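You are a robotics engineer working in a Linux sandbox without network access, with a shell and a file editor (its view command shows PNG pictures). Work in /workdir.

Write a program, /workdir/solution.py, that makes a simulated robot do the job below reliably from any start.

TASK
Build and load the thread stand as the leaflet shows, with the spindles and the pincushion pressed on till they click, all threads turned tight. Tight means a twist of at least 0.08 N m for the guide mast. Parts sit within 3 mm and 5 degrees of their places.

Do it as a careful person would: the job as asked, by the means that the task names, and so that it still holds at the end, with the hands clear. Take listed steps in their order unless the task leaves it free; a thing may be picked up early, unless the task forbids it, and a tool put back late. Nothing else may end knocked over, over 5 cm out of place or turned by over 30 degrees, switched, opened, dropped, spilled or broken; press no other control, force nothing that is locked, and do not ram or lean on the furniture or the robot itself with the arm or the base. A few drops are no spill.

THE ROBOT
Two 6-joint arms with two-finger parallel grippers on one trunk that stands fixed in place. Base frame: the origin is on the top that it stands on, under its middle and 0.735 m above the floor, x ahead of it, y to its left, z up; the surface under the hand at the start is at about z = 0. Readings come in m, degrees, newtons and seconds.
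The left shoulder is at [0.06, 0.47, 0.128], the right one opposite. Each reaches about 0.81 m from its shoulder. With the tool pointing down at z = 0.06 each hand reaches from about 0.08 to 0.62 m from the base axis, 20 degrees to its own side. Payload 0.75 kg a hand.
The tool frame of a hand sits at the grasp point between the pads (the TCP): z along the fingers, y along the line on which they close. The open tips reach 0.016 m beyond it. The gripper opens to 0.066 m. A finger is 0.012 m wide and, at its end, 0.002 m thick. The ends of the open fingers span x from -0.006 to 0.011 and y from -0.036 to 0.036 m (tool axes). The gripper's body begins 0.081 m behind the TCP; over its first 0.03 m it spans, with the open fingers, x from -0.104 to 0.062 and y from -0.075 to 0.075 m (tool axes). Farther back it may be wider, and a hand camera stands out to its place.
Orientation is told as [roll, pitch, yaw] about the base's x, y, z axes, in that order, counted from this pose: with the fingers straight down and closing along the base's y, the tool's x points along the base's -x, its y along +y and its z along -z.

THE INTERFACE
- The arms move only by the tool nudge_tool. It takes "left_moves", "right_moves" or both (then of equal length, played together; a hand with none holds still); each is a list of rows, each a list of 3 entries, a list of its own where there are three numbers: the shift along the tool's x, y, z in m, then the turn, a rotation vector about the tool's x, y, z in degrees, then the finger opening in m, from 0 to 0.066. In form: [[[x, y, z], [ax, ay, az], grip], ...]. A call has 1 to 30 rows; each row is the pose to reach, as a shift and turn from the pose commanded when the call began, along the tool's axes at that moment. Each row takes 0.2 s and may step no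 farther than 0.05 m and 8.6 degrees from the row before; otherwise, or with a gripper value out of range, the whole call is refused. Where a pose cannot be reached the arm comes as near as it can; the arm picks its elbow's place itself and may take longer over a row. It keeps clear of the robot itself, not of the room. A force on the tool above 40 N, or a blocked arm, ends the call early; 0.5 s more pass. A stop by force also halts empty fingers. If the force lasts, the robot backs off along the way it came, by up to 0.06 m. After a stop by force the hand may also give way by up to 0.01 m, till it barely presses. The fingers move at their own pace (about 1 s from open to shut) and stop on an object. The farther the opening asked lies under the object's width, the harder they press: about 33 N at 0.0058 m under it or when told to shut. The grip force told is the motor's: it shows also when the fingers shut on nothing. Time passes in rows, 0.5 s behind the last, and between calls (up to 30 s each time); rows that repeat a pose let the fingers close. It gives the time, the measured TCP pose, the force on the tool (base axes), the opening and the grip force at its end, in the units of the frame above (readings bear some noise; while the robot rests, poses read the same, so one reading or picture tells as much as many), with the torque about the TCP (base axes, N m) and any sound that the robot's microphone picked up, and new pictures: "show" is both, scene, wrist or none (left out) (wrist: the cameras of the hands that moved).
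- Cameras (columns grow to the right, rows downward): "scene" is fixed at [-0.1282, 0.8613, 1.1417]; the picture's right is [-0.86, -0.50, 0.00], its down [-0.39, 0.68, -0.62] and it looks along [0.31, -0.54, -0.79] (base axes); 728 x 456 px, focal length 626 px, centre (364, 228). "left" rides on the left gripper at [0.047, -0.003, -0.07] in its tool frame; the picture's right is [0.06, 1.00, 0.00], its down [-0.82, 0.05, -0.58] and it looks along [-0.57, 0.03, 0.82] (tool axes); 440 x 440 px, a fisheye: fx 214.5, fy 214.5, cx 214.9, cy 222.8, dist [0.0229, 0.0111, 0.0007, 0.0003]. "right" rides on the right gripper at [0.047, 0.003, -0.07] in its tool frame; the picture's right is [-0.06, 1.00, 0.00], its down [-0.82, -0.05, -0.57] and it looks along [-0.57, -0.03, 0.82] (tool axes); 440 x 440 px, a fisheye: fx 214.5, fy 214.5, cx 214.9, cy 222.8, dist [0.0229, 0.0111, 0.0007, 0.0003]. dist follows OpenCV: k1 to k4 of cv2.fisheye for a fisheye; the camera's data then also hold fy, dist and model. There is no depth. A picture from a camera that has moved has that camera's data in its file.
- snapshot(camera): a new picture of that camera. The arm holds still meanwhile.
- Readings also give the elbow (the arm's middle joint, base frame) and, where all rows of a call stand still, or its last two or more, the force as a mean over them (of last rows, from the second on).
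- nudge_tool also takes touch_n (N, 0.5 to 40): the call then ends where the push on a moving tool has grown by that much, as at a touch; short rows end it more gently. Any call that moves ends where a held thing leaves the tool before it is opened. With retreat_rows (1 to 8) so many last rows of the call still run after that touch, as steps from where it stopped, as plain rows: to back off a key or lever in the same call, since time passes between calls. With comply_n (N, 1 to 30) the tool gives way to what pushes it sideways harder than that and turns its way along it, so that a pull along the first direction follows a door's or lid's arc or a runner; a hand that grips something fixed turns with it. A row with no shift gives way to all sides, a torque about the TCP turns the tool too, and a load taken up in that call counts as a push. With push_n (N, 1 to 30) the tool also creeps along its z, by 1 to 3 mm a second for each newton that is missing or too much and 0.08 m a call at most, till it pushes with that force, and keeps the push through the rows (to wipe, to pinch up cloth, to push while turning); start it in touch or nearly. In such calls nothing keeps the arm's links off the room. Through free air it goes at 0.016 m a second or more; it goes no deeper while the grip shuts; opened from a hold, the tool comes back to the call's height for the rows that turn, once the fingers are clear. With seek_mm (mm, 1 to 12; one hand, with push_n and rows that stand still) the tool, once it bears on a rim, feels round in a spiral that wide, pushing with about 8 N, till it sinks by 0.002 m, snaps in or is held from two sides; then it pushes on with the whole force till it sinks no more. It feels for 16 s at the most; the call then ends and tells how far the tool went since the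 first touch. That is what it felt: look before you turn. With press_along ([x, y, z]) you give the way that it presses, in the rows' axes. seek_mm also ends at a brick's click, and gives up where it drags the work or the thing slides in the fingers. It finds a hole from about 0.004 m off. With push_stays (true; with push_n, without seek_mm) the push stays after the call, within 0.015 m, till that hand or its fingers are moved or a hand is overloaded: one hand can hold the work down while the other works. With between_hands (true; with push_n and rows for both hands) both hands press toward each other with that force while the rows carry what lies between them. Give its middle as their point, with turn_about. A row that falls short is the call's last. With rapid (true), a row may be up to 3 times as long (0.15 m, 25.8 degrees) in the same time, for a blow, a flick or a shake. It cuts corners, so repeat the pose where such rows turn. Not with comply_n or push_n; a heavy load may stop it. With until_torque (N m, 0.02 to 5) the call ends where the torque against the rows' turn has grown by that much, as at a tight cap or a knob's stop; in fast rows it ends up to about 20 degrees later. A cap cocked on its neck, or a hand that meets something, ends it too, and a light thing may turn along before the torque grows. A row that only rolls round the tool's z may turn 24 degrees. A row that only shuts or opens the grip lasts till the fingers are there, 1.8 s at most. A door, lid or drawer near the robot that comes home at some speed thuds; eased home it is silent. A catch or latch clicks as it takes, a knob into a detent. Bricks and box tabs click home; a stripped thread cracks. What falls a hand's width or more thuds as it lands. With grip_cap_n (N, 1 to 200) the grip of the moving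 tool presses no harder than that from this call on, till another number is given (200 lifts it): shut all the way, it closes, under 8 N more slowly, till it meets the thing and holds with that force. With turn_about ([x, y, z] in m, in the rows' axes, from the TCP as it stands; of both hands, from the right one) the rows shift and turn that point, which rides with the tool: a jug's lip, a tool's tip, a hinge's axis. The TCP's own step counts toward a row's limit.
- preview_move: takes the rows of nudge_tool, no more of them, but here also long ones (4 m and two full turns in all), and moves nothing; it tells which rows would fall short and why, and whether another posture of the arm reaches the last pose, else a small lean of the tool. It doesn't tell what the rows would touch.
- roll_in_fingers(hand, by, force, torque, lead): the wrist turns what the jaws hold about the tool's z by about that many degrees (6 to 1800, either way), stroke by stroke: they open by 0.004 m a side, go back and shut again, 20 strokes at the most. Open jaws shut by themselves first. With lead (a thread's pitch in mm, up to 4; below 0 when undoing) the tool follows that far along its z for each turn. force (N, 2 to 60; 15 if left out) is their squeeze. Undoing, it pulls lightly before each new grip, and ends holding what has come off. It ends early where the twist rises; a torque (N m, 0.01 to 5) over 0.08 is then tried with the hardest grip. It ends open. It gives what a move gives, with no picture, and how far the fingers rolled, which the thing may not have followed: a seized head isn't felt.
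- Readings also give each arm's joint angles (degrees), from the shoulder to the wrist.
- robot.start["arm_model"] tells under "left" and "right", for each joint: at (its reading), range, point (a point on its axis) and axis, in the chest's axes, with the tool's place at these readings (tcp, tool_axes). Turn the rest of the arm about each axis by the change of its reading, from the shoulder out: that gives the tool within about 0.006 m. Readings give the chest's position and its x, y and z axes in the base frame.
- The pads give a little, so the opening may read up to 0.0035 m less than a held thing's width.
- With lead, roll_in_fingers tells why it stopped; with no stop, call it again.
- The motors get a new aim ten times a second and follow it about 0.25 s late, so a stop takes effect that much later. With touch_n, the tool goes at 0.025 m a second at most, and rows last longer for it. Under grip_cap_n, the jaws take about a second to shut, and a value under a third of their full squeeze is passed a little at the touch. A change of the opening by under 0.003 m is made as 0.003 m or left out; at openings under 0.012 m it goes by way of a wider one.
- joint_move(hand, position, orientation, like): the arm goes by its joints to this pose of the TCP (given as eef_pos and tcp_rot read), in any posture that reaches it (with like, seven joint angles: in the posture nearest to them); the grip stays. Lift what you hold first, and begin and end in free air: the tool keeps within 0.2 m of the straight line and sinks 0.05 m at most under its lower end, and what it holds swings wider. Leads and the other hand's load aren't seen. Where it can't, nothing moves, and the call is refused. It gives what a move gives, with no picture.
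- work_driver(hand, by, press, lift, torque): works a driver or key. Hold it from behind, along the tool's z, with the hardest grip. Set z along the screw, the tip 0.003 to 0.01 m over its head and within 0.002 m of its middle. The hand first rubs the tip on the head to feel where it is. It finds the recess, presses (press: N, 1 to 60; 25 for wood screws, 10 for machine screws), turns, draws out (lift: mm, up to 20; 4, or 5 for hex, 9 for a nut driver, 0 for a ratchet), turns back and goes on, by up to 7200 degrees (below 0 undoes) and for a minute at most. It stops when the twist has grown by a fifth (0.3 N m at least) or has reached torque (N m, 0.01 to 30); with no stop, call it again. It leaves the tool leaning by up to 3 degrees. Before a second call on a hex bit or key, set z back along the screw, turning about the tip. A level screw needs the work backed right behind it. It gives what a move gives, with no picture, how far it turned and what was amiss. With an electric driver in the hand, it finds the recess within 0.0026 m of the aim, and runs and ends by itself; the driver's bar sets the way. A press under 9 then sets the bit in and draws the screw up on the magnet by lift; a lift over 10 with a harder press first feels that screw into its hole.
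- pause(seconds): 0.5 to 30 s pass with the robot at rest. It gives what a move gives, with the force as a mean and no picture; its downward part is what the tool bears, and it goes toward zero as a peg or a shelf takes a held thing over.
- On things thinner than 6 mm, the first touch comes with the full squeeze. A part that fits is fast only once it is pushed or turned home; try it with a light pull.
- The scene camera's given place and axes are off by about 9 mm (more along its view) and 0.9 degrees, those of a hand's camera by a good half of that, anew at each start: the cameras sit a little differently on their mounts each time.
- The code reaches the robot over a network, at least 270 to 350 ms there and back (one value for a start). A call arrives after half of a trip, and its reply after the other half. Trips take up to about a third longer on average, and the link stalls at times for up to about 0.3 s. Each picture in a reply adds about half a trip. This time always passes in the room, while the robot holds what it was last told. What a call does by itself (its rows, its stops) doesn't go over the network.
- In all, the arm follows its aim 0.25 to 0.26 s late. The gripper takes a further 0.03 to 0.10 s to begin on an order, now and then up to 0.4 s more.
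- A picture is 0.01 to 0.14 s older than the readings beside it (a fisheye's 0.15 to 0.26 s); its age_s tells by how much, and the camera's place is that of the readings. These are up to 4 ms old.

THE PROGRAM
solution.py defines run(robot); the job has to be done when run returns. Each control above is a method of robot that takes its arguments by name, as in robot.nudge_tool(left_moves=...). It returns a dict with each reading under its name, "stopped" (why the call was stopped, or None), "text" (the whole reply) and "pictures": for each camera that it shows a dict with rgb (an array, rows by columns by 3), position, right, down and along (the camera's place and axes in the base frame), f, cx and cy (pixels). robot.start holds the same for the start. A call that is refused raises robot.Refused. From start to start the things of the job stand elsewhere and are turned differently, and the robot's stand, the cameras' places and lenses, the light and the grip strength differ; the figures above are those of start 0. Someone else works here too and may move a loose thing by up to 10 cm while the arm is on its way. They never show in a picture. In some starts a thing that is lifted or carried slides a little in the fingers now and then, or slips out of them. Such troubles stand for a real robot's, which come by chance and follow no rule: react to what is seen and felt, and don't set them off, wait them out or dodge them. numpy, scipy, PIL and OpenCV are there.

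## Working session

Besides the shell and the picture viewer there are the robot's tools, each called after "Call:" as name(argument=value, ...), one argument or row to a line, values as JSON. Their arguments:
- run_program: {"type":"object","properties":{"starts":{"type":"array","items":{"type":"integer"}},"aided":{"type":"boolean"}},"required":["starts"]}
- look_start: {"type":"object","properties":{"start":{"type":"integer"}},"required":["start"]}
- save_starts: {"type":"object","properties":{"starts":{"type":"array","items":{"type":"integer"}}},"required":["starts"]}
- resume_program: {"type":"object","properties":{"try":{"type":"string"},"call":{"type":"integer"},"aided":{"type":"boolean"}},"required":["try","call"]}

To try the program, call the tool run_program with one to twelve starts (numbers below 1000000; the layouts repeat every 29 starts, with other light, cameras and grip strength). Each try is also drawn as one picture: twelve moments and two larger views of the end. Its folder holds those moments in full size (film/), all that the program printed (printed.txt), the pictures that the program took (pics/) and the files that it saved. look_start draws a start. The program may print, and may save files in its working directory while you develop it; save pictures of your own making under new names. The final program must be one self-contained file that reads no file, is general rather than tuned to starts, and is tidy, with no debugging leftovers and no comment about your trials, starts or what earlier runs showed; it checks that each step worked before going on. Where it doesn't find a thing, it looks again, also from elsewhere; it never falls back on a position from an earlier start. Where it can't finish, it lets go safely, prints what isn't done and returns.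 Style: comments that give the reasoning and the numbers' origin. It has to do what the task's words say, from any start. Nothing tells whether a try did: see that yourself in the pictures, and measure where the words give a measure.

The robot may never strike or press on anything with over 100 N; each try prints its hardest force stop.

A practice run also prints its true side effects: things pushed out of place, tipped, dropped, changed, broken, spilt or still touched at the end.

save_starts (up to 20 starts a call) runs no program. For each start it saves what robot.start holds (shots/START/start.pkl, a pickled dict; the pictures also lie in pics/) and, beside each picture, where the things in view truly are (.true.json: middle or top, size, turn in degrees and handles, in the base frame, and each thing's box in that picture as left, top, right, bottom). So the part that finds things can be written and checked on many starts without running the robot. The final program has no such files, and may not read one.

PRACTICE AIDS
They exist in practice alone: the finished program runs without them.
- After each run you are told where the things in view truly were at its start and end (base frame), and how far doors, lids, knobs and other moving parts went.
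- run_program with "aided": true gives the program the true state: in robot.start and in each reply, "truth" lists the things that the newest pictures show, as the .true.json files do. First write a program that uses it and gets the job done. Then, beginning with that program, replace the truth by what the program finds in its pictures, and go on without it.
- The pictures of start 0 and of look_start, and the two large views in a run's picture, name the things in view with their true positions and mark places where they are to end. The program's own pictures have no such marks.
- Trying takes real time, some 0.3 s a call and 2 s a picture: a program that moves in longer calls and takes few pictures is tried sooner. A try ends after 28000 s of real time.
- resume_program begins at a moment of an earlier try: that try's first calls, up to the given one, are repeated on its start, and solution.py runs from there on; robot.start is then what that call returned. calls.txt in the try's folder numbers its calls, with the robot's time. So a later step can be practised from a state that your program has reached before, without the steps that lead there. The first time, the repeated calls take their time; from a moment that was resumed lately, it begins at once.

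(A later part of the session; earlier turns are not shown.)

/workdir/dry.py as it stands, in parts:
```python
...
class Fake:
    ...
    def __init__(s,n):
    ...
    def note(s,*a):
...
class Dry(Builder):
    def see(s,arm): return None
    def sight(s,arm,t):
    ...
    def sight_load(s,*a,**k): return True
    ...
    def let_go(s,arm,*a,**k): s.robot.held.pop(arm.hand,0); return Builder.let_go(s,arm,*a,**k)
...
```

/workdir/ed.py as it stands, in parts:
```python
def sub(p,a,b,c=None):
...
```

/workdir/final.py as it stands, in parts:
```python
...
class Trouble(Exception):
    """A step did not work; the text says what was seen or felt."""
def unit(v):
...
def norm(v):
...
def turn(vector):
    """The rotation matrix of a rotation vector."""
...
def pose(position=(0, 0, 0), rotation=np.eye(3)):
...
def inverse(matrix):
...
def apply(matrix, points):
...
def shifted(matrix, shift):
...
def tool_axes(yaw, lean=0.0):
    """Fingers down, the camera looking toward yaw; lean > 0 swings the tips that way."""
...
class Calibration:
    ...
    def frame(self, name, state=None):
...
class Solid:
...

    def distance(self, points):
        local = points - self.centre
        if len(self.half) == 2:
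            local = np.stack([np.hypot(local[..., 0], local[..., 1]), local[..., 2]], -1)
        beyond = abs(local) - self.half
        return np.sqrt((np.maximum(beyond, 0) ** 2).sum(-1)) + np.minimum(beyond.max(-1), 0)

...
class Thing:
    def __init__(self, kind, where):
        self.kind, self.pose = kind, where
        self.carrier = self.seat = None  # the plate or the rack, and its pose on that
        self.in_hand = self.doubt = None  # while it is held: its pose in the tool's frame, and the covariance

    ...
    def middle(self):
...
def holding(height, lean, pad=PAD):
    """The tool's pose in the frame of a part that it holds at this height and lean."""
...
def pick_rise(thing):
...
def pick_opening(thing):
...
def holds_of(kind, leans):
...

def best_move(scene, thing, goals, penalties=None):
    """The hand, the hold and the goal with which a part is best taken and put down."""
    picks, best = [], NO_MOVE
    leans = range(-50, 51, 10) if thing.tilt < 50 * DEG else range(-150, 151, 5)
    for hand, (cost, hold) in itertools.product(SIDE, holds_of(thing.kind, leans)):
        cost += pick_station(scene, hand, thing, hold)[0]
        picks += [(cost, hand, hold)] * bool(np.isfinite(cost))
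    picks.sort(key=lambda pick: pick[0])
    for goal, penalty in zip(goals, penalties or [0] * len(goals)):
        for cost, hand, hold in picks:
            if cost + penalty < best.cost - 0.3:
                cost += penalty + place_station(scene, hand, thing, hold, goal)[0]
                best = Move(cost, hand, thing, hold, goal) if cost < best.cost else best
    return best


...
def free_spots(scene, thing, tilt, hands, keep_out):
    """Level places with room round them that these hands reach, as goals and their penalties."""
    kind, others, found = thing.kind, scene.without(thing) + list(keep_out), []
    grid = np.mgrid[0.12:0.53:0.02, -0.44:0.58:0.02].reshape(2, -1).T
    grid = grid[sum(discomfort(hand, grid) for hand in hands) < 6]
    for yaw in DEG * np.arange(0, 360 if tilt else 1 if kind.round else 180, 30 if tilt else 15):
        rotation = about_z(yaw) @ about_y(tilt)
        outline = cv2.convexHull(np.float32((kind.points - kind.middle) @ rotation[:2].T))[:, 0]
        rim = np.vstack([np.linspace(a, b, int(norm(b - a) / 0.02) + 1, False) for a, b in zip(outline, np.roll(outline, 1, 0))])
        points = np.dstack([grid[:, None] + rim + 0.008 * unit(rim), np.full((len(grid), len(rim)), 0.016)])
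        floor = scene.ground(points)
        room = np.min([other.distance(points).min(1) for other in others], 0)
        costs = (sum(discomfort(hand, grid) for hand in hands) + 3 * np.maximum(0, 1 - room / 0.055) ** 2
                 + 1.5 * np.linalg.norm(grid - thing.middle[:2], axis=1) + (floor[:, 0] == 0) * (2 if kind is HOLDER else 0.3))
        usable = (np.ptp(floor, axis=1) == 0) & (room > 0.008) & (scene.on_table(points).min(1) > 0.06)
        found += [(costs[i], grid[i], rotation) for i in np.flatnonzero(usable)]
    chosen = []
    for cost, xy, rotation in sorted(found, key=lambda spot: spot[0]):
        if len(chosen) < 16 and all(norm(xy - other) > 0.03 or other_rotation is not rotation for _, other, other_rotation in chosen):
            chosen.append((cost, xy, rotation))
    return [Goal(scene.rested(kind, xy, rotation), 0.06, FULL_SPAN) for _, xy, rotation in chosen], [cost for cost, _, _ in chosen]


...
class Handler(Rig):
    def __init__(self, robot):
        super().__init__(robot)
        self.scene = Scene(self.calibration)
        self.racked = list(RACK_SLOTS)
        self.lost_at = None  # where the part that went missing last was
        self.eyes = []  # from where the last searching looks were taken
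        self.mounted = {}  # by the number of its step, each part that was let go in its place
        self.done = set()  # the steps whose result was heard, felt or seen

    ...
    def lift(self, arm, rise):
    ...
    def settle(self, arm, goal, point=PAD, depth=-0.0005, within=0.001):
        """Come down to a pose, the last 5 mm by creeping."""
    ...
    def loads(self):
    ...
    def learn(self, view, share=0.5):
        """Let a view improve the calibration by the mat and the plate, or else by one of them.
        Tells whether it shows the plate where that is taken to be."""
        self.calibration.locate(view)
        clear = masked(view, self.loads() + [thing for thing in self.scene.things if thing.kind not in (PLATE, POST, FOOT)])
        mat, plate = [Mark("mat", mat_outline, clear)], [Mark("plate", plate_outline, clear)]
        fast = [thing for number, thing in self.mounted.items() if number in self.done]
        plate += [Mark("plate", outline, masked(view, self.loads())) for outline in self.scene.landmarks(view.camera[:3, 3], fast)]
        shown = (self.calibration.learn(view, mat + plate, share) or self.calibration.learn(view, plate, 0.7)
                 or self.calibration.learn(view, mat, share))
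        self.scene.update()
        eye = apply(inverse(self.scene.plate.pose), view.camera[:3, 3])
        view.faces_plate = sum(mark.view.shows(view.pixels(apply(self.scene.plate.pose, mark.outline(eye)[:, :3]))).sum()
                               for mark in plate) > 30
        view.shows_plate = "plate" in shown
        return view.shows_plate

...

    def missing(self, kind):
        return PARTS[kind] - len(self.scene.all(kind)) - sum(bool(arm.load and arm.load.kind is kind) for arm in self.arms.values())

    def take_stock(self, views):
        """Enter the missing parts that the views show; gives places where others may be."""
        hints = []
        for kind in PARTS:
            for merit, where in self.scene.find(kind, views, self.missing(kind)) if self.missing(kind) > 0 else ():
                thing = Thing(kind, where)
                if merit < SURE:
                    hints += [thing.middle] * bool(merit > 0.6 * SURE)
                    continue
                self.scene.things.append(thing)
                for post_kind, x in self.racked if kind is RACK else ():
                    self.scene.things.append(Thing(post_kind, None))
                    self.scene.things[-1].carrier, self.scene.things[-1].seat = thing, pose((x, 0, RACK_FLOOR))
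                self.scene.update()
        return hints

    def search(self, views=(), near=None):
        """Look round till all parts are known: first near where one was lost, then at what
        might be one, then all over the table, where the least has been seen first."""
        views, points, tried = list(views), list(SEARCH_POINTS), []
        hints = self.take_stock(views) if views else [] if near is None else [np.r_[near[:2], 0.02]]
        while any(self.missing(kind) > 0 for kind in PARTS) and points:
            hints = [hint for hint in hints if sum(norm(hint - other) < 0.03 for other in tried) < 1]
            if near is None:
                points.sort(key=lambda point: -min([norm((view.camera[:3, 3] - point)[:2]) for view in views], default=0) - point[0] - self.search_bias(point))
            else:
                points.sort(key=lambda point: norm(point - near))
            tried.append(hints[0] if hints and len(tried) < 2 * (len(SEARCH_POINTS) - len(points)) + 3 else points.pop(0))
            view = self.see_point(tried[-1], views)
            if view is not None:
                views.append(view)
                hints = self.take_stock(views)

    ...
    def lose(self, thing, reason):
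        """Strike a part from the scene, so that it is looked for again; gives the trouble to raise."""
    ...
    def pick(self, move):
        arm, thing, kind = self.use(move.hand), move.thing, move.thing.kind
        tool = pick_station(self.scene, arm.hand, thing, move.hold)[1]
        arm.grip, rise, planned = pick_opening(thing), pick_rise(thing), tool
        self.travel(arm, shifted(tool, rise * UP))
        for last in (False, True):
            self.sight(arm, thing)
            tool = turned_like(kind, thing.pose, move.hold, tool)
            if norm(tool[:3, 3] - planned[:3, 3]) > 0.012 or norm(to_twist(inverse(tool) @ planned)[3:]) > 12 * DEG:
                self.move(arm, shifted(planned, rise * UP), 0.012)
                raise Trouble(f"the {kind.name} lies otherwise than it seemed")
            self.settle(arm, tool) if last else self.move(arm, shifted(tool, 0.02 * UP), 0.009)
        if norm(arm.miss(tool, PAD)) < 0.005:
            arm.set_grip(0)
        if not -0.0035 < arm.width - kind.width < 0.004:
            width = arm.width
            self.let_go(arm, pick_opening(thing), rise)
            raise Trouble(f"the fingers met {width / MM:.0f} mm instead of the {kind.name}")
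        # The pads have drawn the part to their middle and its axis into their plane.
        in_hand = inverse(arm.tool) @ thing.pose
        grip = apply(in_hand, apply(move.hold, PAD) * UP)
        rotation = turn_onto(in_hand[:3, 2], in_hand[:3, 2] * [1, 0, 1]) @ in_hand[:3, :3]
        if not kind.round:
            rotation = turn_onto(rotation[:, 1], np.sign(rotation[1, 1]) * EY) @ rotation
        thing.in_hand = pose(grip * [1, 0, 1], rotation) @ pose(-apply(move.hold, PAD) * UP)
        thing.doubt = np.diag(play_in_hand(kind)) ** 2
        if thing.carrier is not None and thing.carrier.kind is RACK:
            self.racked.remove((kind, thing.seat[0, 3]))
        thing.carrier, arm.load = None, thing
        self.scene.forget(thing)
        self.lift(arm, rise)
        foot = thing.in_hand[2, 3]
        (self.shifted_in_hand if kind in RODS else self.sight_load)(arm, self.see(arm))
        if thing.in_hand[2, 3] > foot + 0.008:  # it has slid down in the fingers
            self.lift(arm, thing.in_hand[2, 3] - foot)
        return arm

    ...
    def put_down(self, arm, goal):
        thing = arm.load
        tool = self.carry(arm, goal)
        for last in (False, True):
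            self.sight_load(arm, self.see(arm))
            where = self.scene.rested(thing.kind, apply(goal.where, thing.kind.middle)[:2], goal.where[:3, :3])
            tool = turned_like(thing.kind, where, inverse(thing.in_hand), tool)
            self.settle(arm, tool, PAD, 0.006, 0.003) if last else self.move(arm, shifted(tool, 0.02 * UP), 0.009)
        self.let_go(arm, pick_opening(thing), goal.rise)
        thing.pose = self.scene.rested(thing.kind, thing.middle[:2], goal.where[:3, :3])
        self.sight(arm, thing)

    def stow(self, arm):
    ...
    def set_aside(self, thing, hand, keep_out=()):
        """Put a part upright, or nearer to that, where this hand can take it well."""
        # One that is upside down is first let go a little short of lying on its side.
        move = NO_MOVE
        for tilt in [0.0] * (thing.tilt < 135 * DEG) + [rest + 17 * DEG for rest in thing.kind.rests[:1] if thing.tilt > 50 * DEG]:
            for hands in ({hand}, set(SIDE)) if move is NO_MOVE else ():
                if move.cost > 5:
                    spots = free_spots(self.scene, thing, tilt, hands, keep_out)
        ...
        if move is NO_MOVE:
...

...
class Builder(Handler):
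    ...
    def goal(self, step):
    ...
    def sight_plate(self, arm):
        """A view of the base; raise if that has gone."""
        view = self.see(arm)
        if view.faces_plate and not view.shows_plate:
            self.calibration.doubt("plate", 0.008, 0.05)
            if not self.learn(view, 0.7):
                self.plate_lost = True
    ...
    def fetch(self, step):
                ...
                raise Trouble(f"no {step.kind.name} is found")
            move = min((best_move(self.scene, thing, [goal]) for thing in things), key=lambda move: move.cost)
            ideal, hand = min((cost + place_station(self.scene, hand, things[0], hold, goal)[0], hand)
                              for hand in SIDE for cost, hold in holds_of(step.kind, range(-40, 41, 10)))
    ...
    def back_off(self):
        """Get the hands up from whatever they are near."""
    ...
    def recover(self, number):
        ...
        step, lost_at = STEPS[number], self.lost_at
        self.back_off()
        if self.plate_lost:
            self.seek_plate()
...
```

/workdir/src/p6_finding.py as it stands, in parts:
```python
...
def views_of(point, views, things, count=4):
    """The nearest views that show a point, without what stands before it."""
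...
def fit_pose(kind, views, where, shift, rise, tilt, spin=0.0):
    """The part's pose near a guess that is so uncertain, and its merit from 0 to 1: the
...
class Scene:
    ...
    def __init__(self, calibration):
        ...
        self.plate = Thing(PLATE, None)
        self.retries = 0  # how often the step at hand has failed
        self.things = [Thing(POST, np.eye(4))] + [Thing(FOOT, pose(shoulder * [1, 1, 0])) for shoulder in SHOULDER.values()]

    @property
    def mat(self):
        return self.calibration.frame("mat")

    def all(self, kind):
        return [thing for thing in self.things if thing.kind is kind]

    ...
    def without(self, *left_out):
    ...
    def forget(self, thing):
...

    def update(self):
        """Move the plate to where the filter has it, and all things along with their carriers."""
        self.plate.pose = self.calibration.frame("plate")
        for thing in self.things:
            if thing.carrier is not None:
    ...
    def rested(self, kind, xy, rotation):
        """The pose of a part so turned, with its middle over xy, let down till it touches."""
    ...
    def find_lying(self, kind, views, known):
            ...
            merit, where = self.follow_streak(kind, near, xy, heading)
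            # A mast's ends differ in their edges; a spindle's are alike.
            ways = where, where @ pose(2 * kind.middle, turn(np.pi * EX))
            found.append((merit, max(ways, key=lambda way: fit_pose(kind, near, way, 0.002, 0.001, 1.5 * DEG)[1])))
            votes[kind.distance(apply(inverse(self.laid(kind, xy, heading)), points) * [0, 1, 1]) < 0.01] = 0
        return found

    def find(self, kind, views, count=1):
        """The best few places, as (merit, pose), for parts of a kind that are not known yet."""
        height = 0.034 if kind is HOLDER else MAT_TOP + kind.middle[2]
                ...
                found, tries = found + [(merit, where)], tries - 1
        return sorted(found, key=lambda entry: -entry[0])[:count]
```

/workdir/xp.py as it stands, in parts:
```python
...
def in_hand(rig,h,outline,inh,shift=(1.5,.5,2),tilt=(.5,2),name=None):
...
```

```bash
cd /workdir && cat dev.py; cat ed.py; cat build.py; sed -n 1,154p src/p1_geometry.py | grep -n "def \|^[A-Z_]* = " 
```

```text
"""development helpers: load the parts, draw fits"""
import glob,sys,pickle,time,os
os.environ['OMP_NUM_THREADS']='1'; os.environ['OPENBLAS_NUM_THREADS']='1'
for _f in sorted(glob.glob(os.environ.get('SRC','/workdir/src')+'/p*.py')): exec(compile(open(_f).read(),_f,'exec'),globals())
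np.set_printoptions(precision=2,suppress=True,linewidth=200)
def overlay(view,items,k=2,crop=None,mask=False,gamma=.75):
    """items: (pose in world, outline)"""
    im=cv2.resize(view.rgb,None,fx=k,fy=k,interpolation=cv2.INTER_CUBIC); im=np.uint8(255*(im/255)**gamma)
    if mask: m=cv2.resize(view.free,None,fx=k,fy=k,interpolation=cv2.INTER_NEAREST)==0; im[m,2]=np.minimum(im[m,2],215)+40
    for M,outline in items:
        C=inverse(view.camera)@M; E=outline(inverse(C)[:3,3]); uv=view.project(apply(C,E[:,:3])); ok=view.shows(uv)
        if not ok.any(): continue
        st,_=edge_profiles(view,C,outline,2); d,h=nearest_edges(st,2)
        for q,g in zip(uv[ok],(h>EDGE_FLOOR)&(abs(d)<1)):
            cv2.circle(im,tuple(np.int32((q+.5)*k*16-8)),14,(0,255,0) if g else (255,0,0),-1,cv2.LINE_AA,4)
    if crop is not None: x,y,w=[int(c*k) for c in crop]; im=cv2.getRectSubPix(im,(2*w,2*w),(x,y))
    return im
def sheet(ims,cols,out='/workdir/v/m.png'):
    h=max(i.shape[0] for i in ims); w=max(i.shape[1] for i in ims)
    ims=[cv2.copyMakeBorder(np.ascontiguousarray(i),0,h-i.shape[0],0,w-i.shape[1],0) for i in ims]
    while len(ims)%cols: ims.append(np.zeros_like(ims[0]))
    cv2.imwrite(out,np.vstack([np.hstack(ims[i:i+cols]) for i in range(0,len(ims),cols)])[:,:,::-1])

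# ---------------- harness
import copy,json
class Spy:
    """wraps the robot: counts and logs calls (without pixels), keeps the truth"""
    def __init__(s,robot,n=0,verbose=True):
        s.r=robot; s.start=robot.start; s.n=n; s.Refused=robot.Refused; s.truth={}; s.verbose=verbose
        s.f=open('log.pkl','wb'); s.t=open('trace.txt','w'); s.rec('start',{},robot.start)
    def rec(s,name,k,r):
        q=dict(r); q.pop('arm_model',None)
        q['pictures']={c:dict(p,rgb=cv2.imencode('.png',p['rgb'])[1]) for c,p in (r.get('pictures') or {}).items()}
        pickle.dump((s.n,name,k,q),s.f); s.f.flush()
        txt=' '.join(l for l in r.get('text','').split('\n') if not l.startswith(('left_','right_','chest','t:','left joints allow','right joints allow','stops so far','hardest press')))
        kk={a:(len(b) if a.endswith('moves') else b) for a,b in k.items()}
        h='left' if 'left_moves' in k or k.get('hand')=='left' else 'right'
        rd='' if 't' not in r else 't%.1f %s %s F%s T%s w%.1f f%.0f'%(r['t'],np.array(r[h+'_eef_pos'])*1e3,r[h+'_tcp_rot'],r[h+'_ft_force'],r[h+'_wrist_torque'],r[h+'_width']*1e3,r[h+'_finger_force'])
        print(s.n,name,kk,rd,'STOP:'+r['stopped'] if r.get('stopped') else '',txt if name!='snapshot' else '',file=s.t,flush=True)
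    def note(s,*a): print('  #',*a,file=s.t,flush=True)
    def __getattr__(s,name):
        f=getattr(s.r,name)
        def g(**k):
            r=f(**k); s.n+=1; s.rec(name,k,r); return r
        return g
def read_log(folder):
    f=open(folder+'/log.pkl','rb'); L=[]
    while True:
        try: n,name,k,r=pickle.load(f)
        except EOFError: return L
        for p in r['pictures'].values(): p['rgb']=cv2.imdecode(p['rgb'],1)
        L.append((n,name,k,r))
def save(rig,name,**extra):
    r=rig.robot; rig.robot=None; rep=rig.reply; rig.reply={k:v for k,v in rep.items() if k not in('pictures','arm_model')}
    pickle.dump((r.n,rig,extra),open(f'cp_{name}.pkl','wb')); rig.robot=r; rig.reply=rep; r.note('checkpoint',name,r.n)
def load(robot,path):
    n,rig,extra=pickle.load(open('/workdir/runs/'+path,'rb')); rig.robot=Spy(robot,n); rig.reply.update(robot.start); return rig,extra
def start_no(): return int(os.getcwd().split('start')[-1])
def truth0(s):
    allt={}
    for c in ['scene','left','right']:
        for t in json.load(open(f'/workdir/shots/{s%29}/pics/000_{c}.true.json'))['things']: allt[(t['name'],tuple(t['centre']))]=t
    return [t for k,t in sorted(allt.items())]
def side_view(v,origin,xdir,ydir,xr,yr,k=6,grid=10,gamma=.7):
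    """rectify onto a plane: ranges in mm, k px/mm, y up"""
    xs=np.arange(xr[0],xr[1],1/k); ys=np.arange(yr[1],yr[0],-1/k); X,Y=np.meshgrid(xs,ys)
    uv=v.pixels(np.array(origin)+MM*(X[...,None]*np.array(xdir)+Y[...,None]*np.array(ydir))).astype(np.float32)
    im=cv2.remap(v.rgb,uv[...,0],uv[...,1],cv2.INTER_CUBIC); im=np.uint8(255*(im/255)**gamma); o=im.copy()
    for x in range(int(np.ceil(xr[0]/grid))*grid,xr[1],grid): c=int((x-xr[0])*k); cv2.line(o,(c,0),(c,9999),(0,255,255),1); cv2.putText(im,str(x),(c+2,12),0,.35,(255,255,0))
    for y in range(int(np.ceil(yr[0]/grid))*grid,yr[1],grid): c=int((yr[1]-y)*k); cv2.line(o,(0,c),(9999,c),(0,255,255),1); cv2.putText(im,str(y),(0,c-2),0,.35,(255,255,0))
    return cv2.addWeighted(im,.8,o,.2,0)
def survey_log(s,run='020'):
    L=read_log(f'/workdir/runs/{run}_start{s}'); cal=Calibration(L[0][3]); V=[]; rep=dict(L[0][3])
    for n,name,k,r in L[1:]:
        rep.update(r)
        if name=='snapshot' and k['camera']!='scene': h=k['camera']; v=View(h,r['pictures'][h],rep[h+'_width'],cal.mount[h]); cal.locate(v); V.append(v)
    return cal,V
SURVEYS=(0,1,2,6,7,11,13,16,22,24,26,28)

# ---------------- running the job in practice
import traceback
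def hook(spy):
    def debug(*a):
        if a[0] in('step','trouble'):
            save(a[1],f'{a[0]}{a[2]}_{spy.n}')
        elif a[0]=='picture':
            _,view,M,kind=a; im=overlay(view,[(M,kind.outline)],k=2)
            cv2.imwrite(f'ov_{spy.n:04d}_{kind.name.replace(" ","_")}.jpg',im[:,:,::-1])
        elif a[0]=='learn': spy.note(*a)
        elif a[0]=='note': spy.note(*a[1:])
    return debug
def main(robot,resume=None,until=None):
    global DEBUG
    t0=time.process_time()
    if resume:
        b,extra=load(robot,resume)
    else: b=Builder(Spy(robot))
    DEBUG=hook(b.robot)
    try:
        if not resume:
            b.search(b.survey()); save(b,f'found_{b.robot.n}')
        if until: del STEPS[until:]; CLICKING[:]=[n for n in CLICKING if n<until] or [0]
        b.build(); print('DONE')
    except Trouble as t: print('GAVE UP',t)
    except Exception: print(traceback.format_exc()[-900:])
    if not until: b.clear_hands()
    print('calls',b.robot.n,'cpu %.0f'%(time.process_time()-t0),'t',b.reply['t'])
import copyreg
def kind_by_name(n): return next(k for k in [*PARTS,PLATE,EASEL,POST,HAND,FOOT] if k.name==n)
copyreg.pickle(Kind,lambda k:(kind_by_name,(k.name,)))
class End(Exception): pass
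class Replay:
    """gives the recorded replies of a try, whatever is asked"""
    Refused=End
    def __init__(s,folder,n=0,stop=10**9,quiet=True):
        s.L=read_log('/workdir/runs/'+folder); s.start=s.L[0][3]; s.L=[e for e in s.L[1:] if e[0]>n]; s.n=n; s.stop=stop; s.quiet=quiet
    def note(s,*a):
        if not s.quiet: print('  #',*a)
    def __getattr__(s,name):
        def g(**k):
            if not s.L or s.n>=s.stop: raise End()
            s.n,nm,kk,r=s.L.pop(0); assert nm==name,(s.n,nm,name); return r
        return g
def views_from(b,folder,calls):
    """views of recorded snapshots, located with b's calibration"""
    rep={}; V=[]
    for n,name,k,r in read_log('/workdir/runs/'+folder):
        rep.update(r)
        if name=='snapshot' and n in calls:
            h=k['camera']; v=View(h,r['pictures'][h],rep[h+'_width'],b.calibration.mount[h]); v.white=b.white[h]; b.calibration.locate(v); v.n=n; V.append(v)
    return V
def cp(path):
    return pickle.load(open(glob.glob('/workdir/runs/'+path)[-1],'rb'))[1]
def recs(kind=None,ctx=None,runs=None):
    """recorded looks (t74): dicts with run,n,ctx,kind,view,pose(world)"""
    out=[]
    for f in sorted(glob.glob('/workdir/v/rec_*.pkl')):
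        run=f.split('rec_')[1][:-4]
        if runs and not any(run.endswith(r) for r in runs): continue
        last=None
        for e in pickle.load(open(f,'rb')):
            if e[0]=='pick': last=e[1]
            if e[0] in('pick','peck','down') or kind and kind not in e[2] or ctx and e[0] not in ctx: continue
            if e[0]=='track': o=dict(in_hand=e[3],doubt=e[4],view=e[5],camera=e[6],bumped=e[7],pose=e[5].tool@e[3],pick=last)
            elif len(e)<7: continue
            else: o=dict(pose=e[3],view=e[4],plate=e[5],mat=e[6])
            o.update(run=run,n=e[1],ctx=e[0],kind=kind_by_name(e[2])); v=o['view']; v.rgb=cv2.imdecode(v.rgb,1); v.free=cv2.imdecode(v.free,0); out.append(o)
    return out
def zoom(o,M=None,outline=None,k=5,w=45,text=''):
    M=o['pose'] if M is None else M; v=o['view']; c=v.pixels(apply(M,o['kind'].middle))
    im=overlay(v,[(M,outline)] if outline else [],k=k,crop=(*c,w)); im=np.ascontiguousarray(im)
    cv2.putText(im,'%s:%d %s'%(o['run'][-1],o['n'],text),(3,16),0,.55,(255,255,0),2); return im
_logs={}
def snaps(run):
    """call number -> (hand, picture with png, width)"""
    if run not in _logs:
        f=open(f'/workdir/runs/{run}/log.pkl','rb'); D={}; rep={}
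        while True:
            try: n,name,k,r=pickle.load(f)
            except EOFError: break
            rep.update(r)
            if name=='snapshot' and k['camera']!='scene': D[n]=(k['camera'],r['pictures'][k['camera']],rep[k['camera']+'_width'])
        _logs.clear(); _logs[run]=D
    return _logs[run]
class State:
    """a dumped moment (t84): .b acts as a Builder without a robot, .view is the look"""
    def __init__(s,run,e):
        s.what,s.n,s.words,s.ctx=e[:4]; s.run=run; d=pickle.loads(e[4]); b=s.b=Builder.__new__(Builder)
        b.calibration,b.scene,b.white,b.done,b.mounted=d['cal'],d['scene'],d['white'],d['done'],d['mounted']; b.note=lambda *a:None
        b.arms={h:type('A',(),dict(hand=h,load=l,jitter=j,width=w,tool=t))() for h,(l,j,w,t) in d['arms'].items()}
        if s.what=='look': s.arm=b.arms[s.words]; s.view=s.view_of(s.n)
        else: s.arm=next((a for a in b.arms.values() if a.load),None)
    def view_of(s,n):
        h,p,w=snaps(s.run)[n]; v=View(h,dict(p,rgb=cv2.imdecode(p['rgb'],1)),w,s.b.calibration.mount[h]); v.white=s.b.white[h]; s.b.calibration.locate(v); v.n=n; return v
def dumps(run): return pickle.load(open(f'/workdir/v/st_{run}.pkl','rb'))
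def states(run,a=0,b=10**9,what=('look',)): return (State(run,e) for e in dumps(run) if a<=e[1]<=b and e[0] in what)
def state_at(run,n,what='look'): return next(states(run,n,n,(what,)))
def sub(p,a,b,c=None):
    p='/workdir/src/'+[f for f in __import__('os').listdir('/workdir/src') if f.startswith(p+'_')][0]; s=open(p).read()
    if c is None: assert a in s,(p,a); s=s.replace(a,b)
    else: i=s.index(a); j=s.index(b,i) if b else len(s); s=s[:i]+c+s[j:]
    open(p,'w').write(s)
"""src/p*.py -> one file without the practice hooks"""
import glob,re,sys,ast
text=''.join(open(f).read() for f in sorted(glob.glob('/workdir/src/p*.py')))
text=re.sub(r'\n    def note\(self, \*words\):\n.*\n','',text)
lines=[l for l in text.split('\n') if not re.match(r'\s*(if DEBUG\b|self\.note\(|DEBUG = None)',l)]
text='\n'.join(lines)
assert 'DEBUG' not in text and 'note(' not in text
tree=ast.parse(text)
out=sys.argv[1] if len(sys.argv)>1 else '/workdir/final.py'
open(out,'w').write(text)
# names that are defined but never used, locals that are never read, long lines
loads={n.id for n in ast.walk(tree) if isinstance(n,ast.Name) and isinstance(n.ctx,ast.Load)}|{n.attr for n in ast.walk(tree) if isinstance(n,ast.Attribute) and isinstance(n.ctx,ast.Load)}
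defs={n.name for n in ast.walk(tree) if isinstance(n,(ast.FunctionDef,ast.ClassDef))}|{n.id for n in ast.walk(tree) if isinstance(n,ast.Name) and isinstance(n.ctx,ast.Store)}|{n.attr for n in ast.walk(tree) if isinstance(n,ast.Attribute) and isinstance(n.ctx,ast.Store)}|{(a.asname or a.name) for n in ast.walk(tree) if isinstance(n,(ast.Import,ast.ImportFrom)) for a in n.names}
print('unused:',sorted(defs-loads-{'run','_','__init__'}))
for f in ast.walk(tree):
    if isinstance(f,ast.FunctionDef):
        N=[n for n in ast.walk(f) if isinstance(n,ast.Name)]
        u=({n.id for n in N if isinstance(n.ctx,ast.Store)}|{a.arg for a in f.args.args})-{n.id for n in N if isinstance(n.ctx,ast.Load)}-{'_','self'}
        if u: print('  unread in',f.name,u)
print(len(lines),'lines;',sum(len(l)>120 for l in lines),'over 120')
17:MM = 1e-3
18:DEG = np.pi / 180
26:def unit(v):
30:def norm(v):
34:def wrap(angle):
38:def turn(vector):
43:def turn_vector(rotation):
47:def turn_onto(a, b):
55:def angle_between(a, b):
59:def pose(position=(0, 0, 0), rotation=np.eye(3)):
65:def flat_pose(x, y, yaw, z=0.0):
69:def yaw_of(matrix):
73:def inverse(matrix):
77:def apply(matrix, points):
81:def shifted(matrix, shift):
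85:def from_twist(twist):
89:def to_twist(matrix):
93:def between(a, b, step=0.02, step_angle=6 * DEG):
100:TOOL_DOWN = np.diag([-1.0, 1.0, -1.0])  # the tool's axes at roll, pitch, yaw = 0
103:def tool_axes(yaw, lean=0.0):
111:UPPER_ARM = np.array([0.06, 0.0, 0.30])  # shoulder to elbow, with the shoulder at 0
112:FOREARM = 0.30
113:HAND_LENGTH = 0.20  # wrist to TCP
114:SHOULDER = {"left": np.array([0.06, 0.47, 0.128]), "right": np.array([0.06, -0.47, 0.128])}
115:SIDE = {"left": 1, "right": -1}
118:def about_y(angle):
123:def about_z(angle):
128:def forward(hand, q, stretch=(0.0, 0.0)):
139:def joints_for(hand, tool):
```

```bash
cd /workdir && cp -r src bak/src_ctx16 && (timeout 560 python3 t117.py 0 1 3 4 > v/t117a.txt 2>&1 & timeout 560 python3 t117.py 7 8 10 13 16 > v/t117b.txt 2>&1; wait; cat v/t117a.txt v/t117b.txt)
```

```text
0 [('sp', [419, 260, 54], 0), ('sp', [530, 357, 54], 0), ('ma', [96, 271, 7], 90)]
    1 ma ['L 0.58 ok'] 4s
    1 sp ['L[115, 287, 3] 0.71 other', 'U[319, 302, 54] 0.50 FALSE', 'U[331, 197, 54] 0.48 FALSE'] 4s
    3 ma [] 5s
    3 sp ['U 0.84 ok', 'U 0.75 ok', 'L 0.57 other'] 5s
    4 ma ['L 0.59 ok', 'U[162, 306, 74] 0.42 FALSE'] 5s
    4 sp ['U 0.69 ok'] 5s
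    15 ma ['L 0.52 ok'] 8s
    15 sp ['U 0.81 ok', 'U[556, 135, 45] 0.43 FALSE'] 7s
1 [('sp', [643, 358, 4], 90), ('ma', [574, 381, 7], 90)]
    1 ma ['U[517, 400, 83] 0.73 FALSE', 'L[598, 546, 7] 0.42 FALSE', 'L[683, 528, 7] 0.40 FALSE'] 4s
    1 sp ['U[221, 108, 54] 0.49 FALSE', 'U[198, -74, 45] 0.47 FALSE', 'L[670, 513, 3] 0.45 FALSE'] 4s
    3 ma ['L[585, 282, 12] 0.67 FALSE', 'L[598, 546, 7] 0.42 FALSE'] 5s
    3 sp ['U[198, -74, 45] 0.47 FALSE', 'L[723, 255, 3] 0.46 FALSE', 'L[670, 513, 3] 0.45 FALSE'] 5s
    4 ma [] 5s
    4 sp ['U[387, 326, 54] 0.40 FALSE'] 5s
    12 ma ['L 0.62 ok'] 8s
    12 sp ['L[569, 339, 3] 0.61 other', 'U[556, 149, 62] 0.54 FALSE', 'U[549, 80, 54] 0.49 FALSE'] 8s
3 [('sp', [340, 109, 27], 90), ('sp', [295, 128, 13], 90), ('ma', [595, 317, 11], 94)]
    1 ma ['L 0.74 other'] 4s
    1 sp ['L 0.83 ok', 'L 0.75 ok', 'U[344, 109, 68] 0.53 other'] 4s
    3 ma ['L 0.56 other', 'U[44, 57, 74] 0.52 FALSE', 'L[581, 371, 12] 0.43 FALSE'] 6s
    3 sp ['L 0.82 ok', 'L 0.76 ok'] 5s
    4 ma ['L 0.56 other'] 5s
    4 sp ['L 0.77 ok', 'L 0.73 ok', 'U[199, -77, 45] 0.54 FALSE'] 5s
    15 ma ['L 0.71 ok', 'L 0.56 other'] 8s
    15 sp ['L 0.81 ok', 'L 0.79 ok', 'L[616, 341, 3] 0.54 other'] 8s
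4 [('sp', [371, 108, 32], 96), ('sp', [349, 121, 27], 90), ('ma', [414, 364, 84], 0)]
    1 ma ['L 0.53 other', 'U[305, 123, 81] 0.51 FALSE', 'L 0.49 other'] 4s
    1 sp ['L 0.81 ok', 'L 0.70 ok', 'U[328, 93, 68] 0.63 FALSE'] 4s
    3 ma ['L[358, -269, 16] 0.61 FALSE', 'L 0.48 other'] 5s
    3 sp ['L 0.80 ok', 'L 0.69 ok', 'L[357, -285, 12] 0.47 FALSE'] 5s
    4 ma ['L 0.44 other', 'L 0.42 other'] 6s
    4 sp ['L 0.75 ok', 'U[201, 160, 54] 0.45 FALSE', 'U[197, 195, 45] 0.43 FALSE'] 6s
    15 ma ['U 0.53 ok', 'L 0.49 other', 'L 0.49 other'] 8s
    15 sp ['L 0.78 ok', 'L 0.72 ok', 'U[687, -162, 45] 0.48 FALSE'] 8s
7 [('sp', [323, 344, 13], 90), ('sp', [310, 212, 13], 90), ('ma', [330, 101, 30], 90)]
    1 ma ['L[301, 184, 16] 0.74 other', 'L 0.58 other'] 4s
    1 sp ['L 0.90 ok', 'L 0.85 ok', 'U[294, 330, 54] 0.43 FALSE'] 4s
    3 ma ['L 0.86 ok', 'L[297, 180, 16] 0.53 other', 'L[353, 342, 16] 0.48 other'] 5s
    3 sp ['L 0.90 ok', 'L 0.58 ok', 'L[298, 106, 22] 0.58 other'] 5s
    4 ma ['L 0.81 ok', 'L[295, 183, 16] 0.48 other'] 5s
    4 sp ['L 0.87 ok', 'U[53, 27, 45] 0.49 FALSE', 'L[365, 89, 26] 0.46 other'] 5s
    15 ma ['L 0.86 ok', 'L 0.54 other', 'L[352, 341, 16] 0.52 other'] 8s
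    15 sp ['L 0.83 ok', 'L 0.71 ok', 'L[359, 89, 26] 0.47 other'] 8s
8 [('sp', [434, 335, 13], 90), ('sp', [421, 430, 4], 90), ('ma', [349, 298, 16], 90)]
    1 ma ['L 0.73 ok'] 4s
    1 sp ['L 0.84 ok', 'L[360, 322, 12] 0.66 other', 'L[328, 256, 12] 0.50 FALSE'] 4s
    3 ma ['L 0.73 ok', 'U[510, 217, 107] 0.41 FALSE'] 5s
    3 sp ['L 0.72 ok', 'L[331, 257, 12] 0.57 other', 'U[504, 346, 63] 0.55 FALSE'] 6s
    4 ma ['L 0.63 ok', 'U[222, 241, 64] 0.40 FALSE'] 6s
    4 sp ['U[204, -68, 45] 0.52 FALSE', 'L 0.51 other', 'U[214, 252, 54] 0.42 FALSE'] 5s
    15 ma ['L 0.78 ok'] 8s
    15 sp ['L 0.76 ok', 'L[361, 323, 12] 0.51 other'] 8s
10 [('sp', [354, 329, 13], 90), ('sp', [388, 156, 27], 90), ('ma', [471, 508, 75], 0)]
    1 ma ['L 0.58 other', 'L 0.53 other'] 4s
    1 sp ['L 0.88 ok', 'L 0.79 ok', 'U[356, 296, 54] 0.46 FALSE'] 4s
    3 ma ['U 0.84 ok', 'L[371, 129, 30] 0.68 other', 'U[492, 525, 74] 0.48 other'] 5s
    3 sp ['L 0.88 ok', 'L 0.82 ok', 'U[481, 520, 45] 0.47 other'] 5s
    4 ma ['U 0.76 ok', 'L[525, 485, 7] 0.41 FALSE'] 6s
    4 sp ['L[517, 489, 3] 0.48 FALSE', 'L 0.46 ok', 'U[472, 500, 45] 0.42 other'] 5s
    15 ma ['U 0.75 ok', 'L 0.52 other', 'L 0.42 other'] 8s
    15 sp ['L 0.91 ok', 'L 0.81 ok', 'U[523, -171, 54] 0.41 FALSE'] 8s
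13 [('sp', [253, -29, 13], 90), ('sp', [394, 292, 13], 90), ('ma', [344, 38, 30], 90)]
    1 ma ['L 0.88 ok', 'L[187, 394, 7] 0.44 FALSE'] 4s
    1 sp ['L 0.85 ok', 'L[301, 55, 25] 0.63 FALSE', 'L[532, 420, 12] 0.56 FALSE'] 4s
    3 ma ['L 0.90 ok', 'L[187, 394, 7] 0.44 FALSE'] 5s
    3 sp ['L 0.73 ok', 'L 0.71 ok', 'L[374, 30, 26] 0.50 other'] 5s
    4 ma ['L 0.80 ok', 'L[8, -76, 7] 0.55 FALSE'] 5s
    4 sp ['L 0.83 ok', 'L 0.75 ok', 'L[22, -61, 3] 0.47 FALSE'] 5s
    15 ma ['L 0.90 ok', 'L 0.41 other'] 8s
    15 sp ['L 0.79 ok', 'L 0.76 ok', 'L[373, 32, 26] 0.44 other'] 8s
16 [('sp', [522, 341, 13], 90), ('sp', [588, 377, 9], 96), ('ma', [402, 508, 12], 86)]
    1 ma ['U[547, 365, 95] 0.50 FALSE', 'L[515, 313, 16] 0.46 other'] 4s
    1 sp ['L 0.76 ok', 'U[547, 381, 54] 0.59 FALSE', 'U[530, 340, 54] 0.56 other'] 4s
    3 ma ['L 0.68 ok', 'U[552, 390, 87] 0.43 FALSE', 'U[514, 379, 83] 0.41 FALSE'] 6s
    3 sp ['L 0.74 ok', 'U[553, 280, 45] 0.54 FALSE', 'U[551, 181, 54] 0.52 FALSE'] 5s
    4 ma ['L[628, 242, 7] 0.53 FALSE', 'U[292, -84, 97] 0.46 FALSE', 'L[571, -255, 12] 0.42 FALSE'] 6s
    4 sp ['L[584, -267, 3] 0.56 FALSE', 'U[209, 274, 54] 0.45 FALSE', 'L[694, 240, 3] 0.40 FALSE'] 5s
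    15 ma ['L 0.51 ok', 'L[562, -277, 7] 0.46 FALSE', 'U[562, 52, 78] 0.46 FALSE'] 9s
    15 sp ['L 0.66 ok', 'U[559, 50, 45] 0.52 FALSE', 'U[552, 162, 45] 0.51 FALSE'] 8s
```

```bash
cd /workdir && cat > e9.py <<'EOF'
from ed import sub
# ---- rack bookkeeping in the scene
sub('p6','''        self.retries = 0  # how often the step at hand has failed
''','''        self.retries = 0  # how often the step at hand has failed
        self.racked = [Thing(kind, None, pose((x, 0, RACK_FLOOR))) for kind, x in RACK_SLOTS]
        self.false_leads = []  # where the fingers found no rod though the pictures seemed to show one
''')
sub('p5','''    def __init__(self, kind, where):
        self.kind, self.pose = kind, where
        self.carrier = self.seat = None  # the plate or the rack, and its pose on that
''','''    def __init__(self, kind, where, seat=None):
        self.kind, self.pose = kind, where
        self.carrier, self.seat = None, seat  # the plate or the rack, and its pose on that
''')
sub('p5','''    def distance(self, points):
        return self.kind.distance(apply(inverse(self.pose), points))''','''    @property
    def is_lying_rod(self):
        return self.kind in RODS and self.tilt > 50 * DEG

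    def distance(self, points):
        return self.kind.distance(apply(inverse(self.pose), points))''')
sub('p6','''    def update(self):
        """Move the plate to where the filter has it, and all things along with their carriers."""
        self.plate.pose = self.calibration.frame("plate")
''','''    def unrack(self, thing):
        self.racked = [rod for rod in self.racked if rod is not thing]

    def update(self):
        """Move the plate to where the filter has it, and all things along with their carriers."""
        self.plate.pose = self.calibration.frame("plate")
        for rack, rod in itertools.product(self.all(RACK), self.racked):
            self.things, rod.carrier = self.without(rod) + [rod], rack
''')
sub('p8','''        self.racked = list(RACK_SLOTS)
''','')
sub('p8','    def missing(self, kind):','    def search(self, views','''    def missing(self, kind):
        known = self.scene.without(*self.scene.racked) + self.scene.racked + self.loads()
        return PARTS[kind] - sum(thing.kind is kind for thing in known)

    def proof_for(self, thing, views):
        """The merit from which a part is believed. Streaks and upright edges are common, so a rod needs
        two near views and more merit than the others, but the less, the longer it has been missed."""
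        if thing.kind not in RODS:
            return SURE
        if sum(norm(view.camera[:3, 3] - thing.middle) < 0.36 for view in views_of(thing.middle, views, [])) < 2:
            return np.inf
        return SURE + max(0.03, 0.2 - 0.04 * self.scene.retries)

    def take_stock(self, views):
        """Enter the missing parts that the views show; gives places where others may be."""
        hints = []
        for kind in PARTS:
            for merit, where in self.scene.find(kind, views, self.missing(kind)) if self.missing(kind) > 0 else ():
                thing = Thing(kind, where)
                self.note("found", kind.name, thing.middle / MM, "tilt %.0f merit %.2f" % (thing.tilt / DEG, merit))
                if merit >= self.proof_for(thing, views):
                    self.scene.things.append(thing)
                    self.scene.update()
                elif merit > SURE * (1 if kind in RODS else 0.6):
                    hints.append(thing.middle)
        return hints

''')
sub('p6','''        return sorted(found, key=lambda entry: -entry[0])[:count]''','''        found = [(merit - 0.12 * sum(norm(apply(where, kind.middle) - lead) < 0.04 for lead in self.false_leads), where)
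                 for merit, where in found] if kind in RODS else found
        return sorted(found, key=lambda entry: -entry[0])[:count]''')
sub('p6','''            # A mast's ends differ in their edges; a spindle's are alike.
            ways = where, where @ pose(2 * kind.middle, turn(np.pi * EX))
            found.append((merit, max(ways, key=lambda way: fit_pose(kind, near, way, 0.002, 0.001, 1.5 * DEG)[1])))
''','''            ways = where, where @ pose(2 * kind.middle, turn(np.pi * EX))
            if kind is MAST:
                where = max(ways, key=lambda way: fit_pose(kind, near, way, 0.002, 0.001, 1.5 * DEG)[1])
            else:  # a spindle's ends are alike, so the one that points to the nearer shoulder is taken for its top
                where = max(ways, key=lambda way: min(SHOULDER.values() - where[:3, 3], key=norm) @ way[:3, 2])
            found.append((merit, where))
''')
sub('p6','min(SHOULDER.values() - where[:3, 3], key=norm)','min(list(SHOULDER.values()) - where[:3, 3], key=norm)')
# ---- holds
sub('p7','''def best_move(scene, thing, goals, penalties=None):''','''    for hand, (cost, hold) in itertools.product(''','''def corner_holds(kind):
    """Holds on a lying rod. It is too low for the pads' middle, so it passes through their lowest
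    corner. A hand that leans by 45 degrees can stand it up; one that is straight down can turn it round."""
    for lean in DEG * np.array([-90, -55, -50, -45, -40, 40, 45, 50, 55, 90]):
        down = tool_axes(0, lean)[0] * np.sign(tool_axes(0, lean)[0, 2])
        beyond = ((FINGER - PAD) @ down).max() - (kind.radius - 0.0005)
        yield 0.0, holding(kind.grip, lean, PAD + max(0, beyond) * down)


def best_move(scene, thing, goals, penalties=None):
    """The hand, the hold and the goal with which a part is best taken and put down."""
    picks, best = [], NO_MOVE
    leans = range(-50, 51, 10) if thing.tilt < 50 * DEG else range(-150, 151, 5)
    holds = corner_holds(thing.kind) if thing.is_lying_rod else holds_of(thing.kind, leans)
''')
sub('p7','itertools.product(SIDE, holds_of(thing.kind, leans))','itertools.product(SIDE, holds)')
sub('p7','''        usable = (np.ptp(floor''','''        if kind in RODS and tilt:  # to be stood up, it has to point its top to the shoulder
            costs += np.mean([3 + 3 * unit(grid - SHOULDER[hand][:2]) @ rotation[:2, 2] for hand in hands], 0)
        usable = (np.ptp(floor''')
# ---- pick
sub('p8','''        arm.grip, rise, planned = pick_opening(thing), pick_rise(thing), tool
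''','''        arm.grip, rise, planned, lying = pick_opening(thing), pick_rise(thing), tool, thing.is_lying_rod
''')
sub('p8','''            self.settle(arm, tool) if last else self.move(arm, shifted(tool, 0.02 * UP), 0.009)
        self.note("pick"''','''            if not last:
                self.move(arm, shifted(tool, 0.02 * UP), 0.009)
        self.settle(arm, tool, depth=0.003 if lying else -0.0005)  # for a lying rod, till the fingertips touch the ground
        self.note("pick"''')
sub('p8','''            raise Trouble(f"the fingers met {width''','''            if kind in RODS and width < 0.4 * kind.width:
                self.scene.unrack(thing)
                self.scene.false_leads.append(thing.middle)
                raise self.lose(thing, f"the fingers met no {kind.name}")
            raise Trouble(f"the fingers met {width''')
sub('p8','''        if thing.carrier is not None and thing.carrier.kind is RACK:''','''        if thing.in_hand[2, 3] > foot''','''        thing.carrier, arm.load = None, thing
        self.scene.forget(thing)
        self.lift(arm, rise)
        self.scene.unrack(thing)  # had it slipped out before, it would have dropped back into its slot
        foot = thing.in_hand[2, 3]
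        if not lying:  # that one points at the camera
            (self.shifted_in_hand if kind in RODS else self.sight_load)(arm, self.see(arm))
''')
sub('p8','''            self.sight_load(arm, self.see(arm))
            where = self.scene.rested''','''            view = self.see(arm)
            if thing.kind not in RODS:
                self.sight_load(arm, view)
            where = self.scene.rested''')
sub('p8','''        self.let_go(arm, pick_opening(thing), goal.rise)
        thing.pose = self.scene.rested(thing.kind, thing.middle[:2], goal.where[:3, :3])
        self.sight(arm, thing)
''','''        self.let_go(arm, pick_opening(thing), goal.rise, pushing=thing.kind not in RODS)  # any jerk would topple a rod
        thing.pose = self.scene.rested(thing.kind, thing.middle[:2], goal.where[:3, :3])
        if thing.kind not in RODS:
            self.sight(arm, thing)
''')
sub('p8','''        # One that is upside down is first let go a little short of lying on its side.
        move = NO_MOVE
        for tilt in [0.0] * (thing.tilt < 135 * DEG) + [rest + 17 * DEG for rest in thing.kind.rests[:1] if thing.tilt > 50 * DEG]:
''','''        # One that is upside down is first let go a little short of lying on its side.
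        move, on_side = NO_MOVE, thing.kind.rests[:1] + 17 * DEG * (thing.kind not in RODS)
        for tilt in [0.0] * (thing.tilt < 135 * DEG) + list(on_side) * (thing.tilt > 50 * DEG):
''')
sub('p9','''            move = min((best_move(self.scene, thing, [goal]) for thing in things), key=lambda move: move.cost)
''','''            moves = [best_move(self.scene, thing, [goal]) for thing in things if not thing.is_lying_rod]
            move = min(moves, key=lambda move: move.cost, default=NO_MOVE)
''')
sub('p9','''        self.back_off()
        if self.plate_lost:''','''        self.scene.update()
        self.back_off()
        if self.plate_lost:''')
EOF
python3 e9.py && python3 -c "import dev" && cat dry.py | head -80
```

```text
from dev import *
import dev
dev.PLAY=np.zeros(6); dev.STIFFNESS=STIFFNESS*100; Arm.command=lambda s,j,sl:forward(s.hand,j)
F=pickle.load(open('/workdir/found.pkl','rb'))
class Fake:
    Refused=KeyError
    def __init__(s,n):
        s.start=pickle.load(open(f'/workdir/shots/{n}/start.pkl','rb')); s.T={h:posture(h,*REST) for h in SIDE}; s.w={h:.066 for h in SIDE}; s.rows=0; s.calls=0; s.log=[]; s.held={}
        s.start.update(s.reply())
    def reply(s):
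        r={'stopped':None}
        for h,T in s.T.items(): r.update({h+'_eef_pos':T[:3,3],h+'_tcp_rot':Rotation.from_matrix(T[:3,:3]@TOOL_DOWN).as_euler('xyz',True),h+'_width':s.w[h],h+'_ft_force':[0,0,0]})
        return r
    def nudge_tool(s,**k):
        s.calls+=1
        for h in SIDE:
            R=k.get(h+'_moves')
            if R:
                P=[np.eye(4)]+[from_twist(np.r_[r[0],np.array(r[1])*DEG]) for r in R]; s.rows+=len(R)
                for a,b in zip(P,P[1:]):
                    t=to_twist(inverse(a)@b); assert norm(t[:3])<.05 and norm(t[3:])<8.6*DEG,t
                s.T[h]=s.T[h]@P[-1]; s.w[h]=max(R[-1][2],s.held.get(h,.005))
        return dict(s.reply(),heard=None)
    def roll_in_fingers(s,**k): s.w[k['hand']]=.066; return dict(s.reply(),stopped='twist')
    def note(s,*a):
        s.log.append(a)
        if os.environ.get('V') and a[0] in os.environ['V'].split(','): print('   ',*a)
class Dry(Builder):
    def see(s,arm): return None
    def sight(s,arm,t):
        if 90*DEG<t.tilt<120*DEG: t.pose=s.scene.rested(t.kind,t.middle[:2],about_z(np.arctan2(*t.pose[1::-1,2]))@about_y(t.kind.rests[0]))
    def sight_load(s,*a,**k): return True
    def shifted_in_hand(s,*a): return False
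    def press(s,arm,n,*a): s.done.add(n)
    def sight_plate(s,*a): pass
    def confirm(s,*a): pass
    def creep_down(s,arm,goal,point,depth,within=.001,spin=False): return Builder.creep_down(s,arm,goal,point,.003 if within==np.inf else depth,within,spin)
    def screw(s,arm,n): s.robot.held.pop(arm.hand,0); arm.set_grip(.022); s.done.add(n); s.lift(arm,.07)
    def pick(s,m): s.robot.held[m.hand]=m.thing.kind.width; return Builder.pick(s,m)
    def let_go(s,arm,*a,**k): s.robot.held.pop(arm.hand,0); return Builder.let_go(s,arm,*a,**k)
    def recover(s,*a): raise RuntimeError('trouble')
def setup(n):
    b=Dry(Fake(n)); T=truth0(n); sc=b.scene; cal=b.calibration; by=lambda k:[t for t in T if t['name']==k]
    m=np.array([t['centre'] for t in by('guide mast')]); my=.05 if m[:,1].max()>.39 else 0 if m[:,1].max()>.34 else -.05
    cal.doubt('mat',.01,.01,(.38,my,-np.pi/2)); p=by('thread stand base')[0]; cal.doubt('plate',.01,.01,(*p['centre'][:2],p['yaw']*DEG))
    sc.things+=[Thing(EASEL,sc.mat@pose((0,MAT_HALF[1]+.029,-MAT_TOP),turn(-30*DEG*EX))@pose((.02,0,0))),sc.plate]; sc.update()
    def add(k,t):
        H=list(sc.lying(k,t['centre'][:2],t.get('yaw',0)*DEG)); sc.things.append(Thing(k,min(H,key=lambda h:abs(angle_between(h[0][:3,2],UP)/DEG-t['tilt']))[0]))
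    for t in by('cone holder'): add(HOLDER,t)
    rng=np.random.default_rng(n)
    for K,name in((CONES,'quilting thread cone'),(BOBBINS,'large metal bobbin')):
        for i,t in zip(rng.permutation(3),by(name)): add(K[i],t)
    add(BAR,by('thread guide bar')[0])
    if n in F: sc.things.append(Thing(CUSHION,dict(F[n])['pincushion']))
    else: add(CUSHION,dict(centre=(.159,.078),tilt=180) if n==18 else dict(centre=(.265,-.2),tilt=0))
    R=Thing(RACK,flat_pose(*m.mean(0)[:2],np.pi/2,MAT_TOP)); sc.things.append(R)
    for k,x in RACK_SLOTS: t=Thing(k,None); t.carrier,t.seat=R,pose((x,0,RACK_FLOOR)); sc.things.append(t)
    sc.update(); return b
if __name__=='__main__':
  for n in map(int,sys.argv[1:]):
    t0=time.time(); b=setup(n)
    try: b.build(); res='ok'
    except RuntimeError: res='FAIL at %d'%len(b.done)
    L=b.robot.log
    print(n,res,'%.0fs'%(time.time()-t0),'calls',b.robot.calls,'rows',b.robot.rows,'|',*[' %s %.0f %s %.1f;'%(a[1].round(),a[2],[x[:4] for x in a[3]],a[4]) for a in L if a[0]=='slide to'],'aside',' '.join(''.join(w[:2] for w in a[1].split())+a[2][0]+a[5] for a in L if a[0]=='aside'),'| cost',' '.join(a[2][0]+a[3] for a in L if a[0]=='fetch' and a[2]),flush=True)
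```

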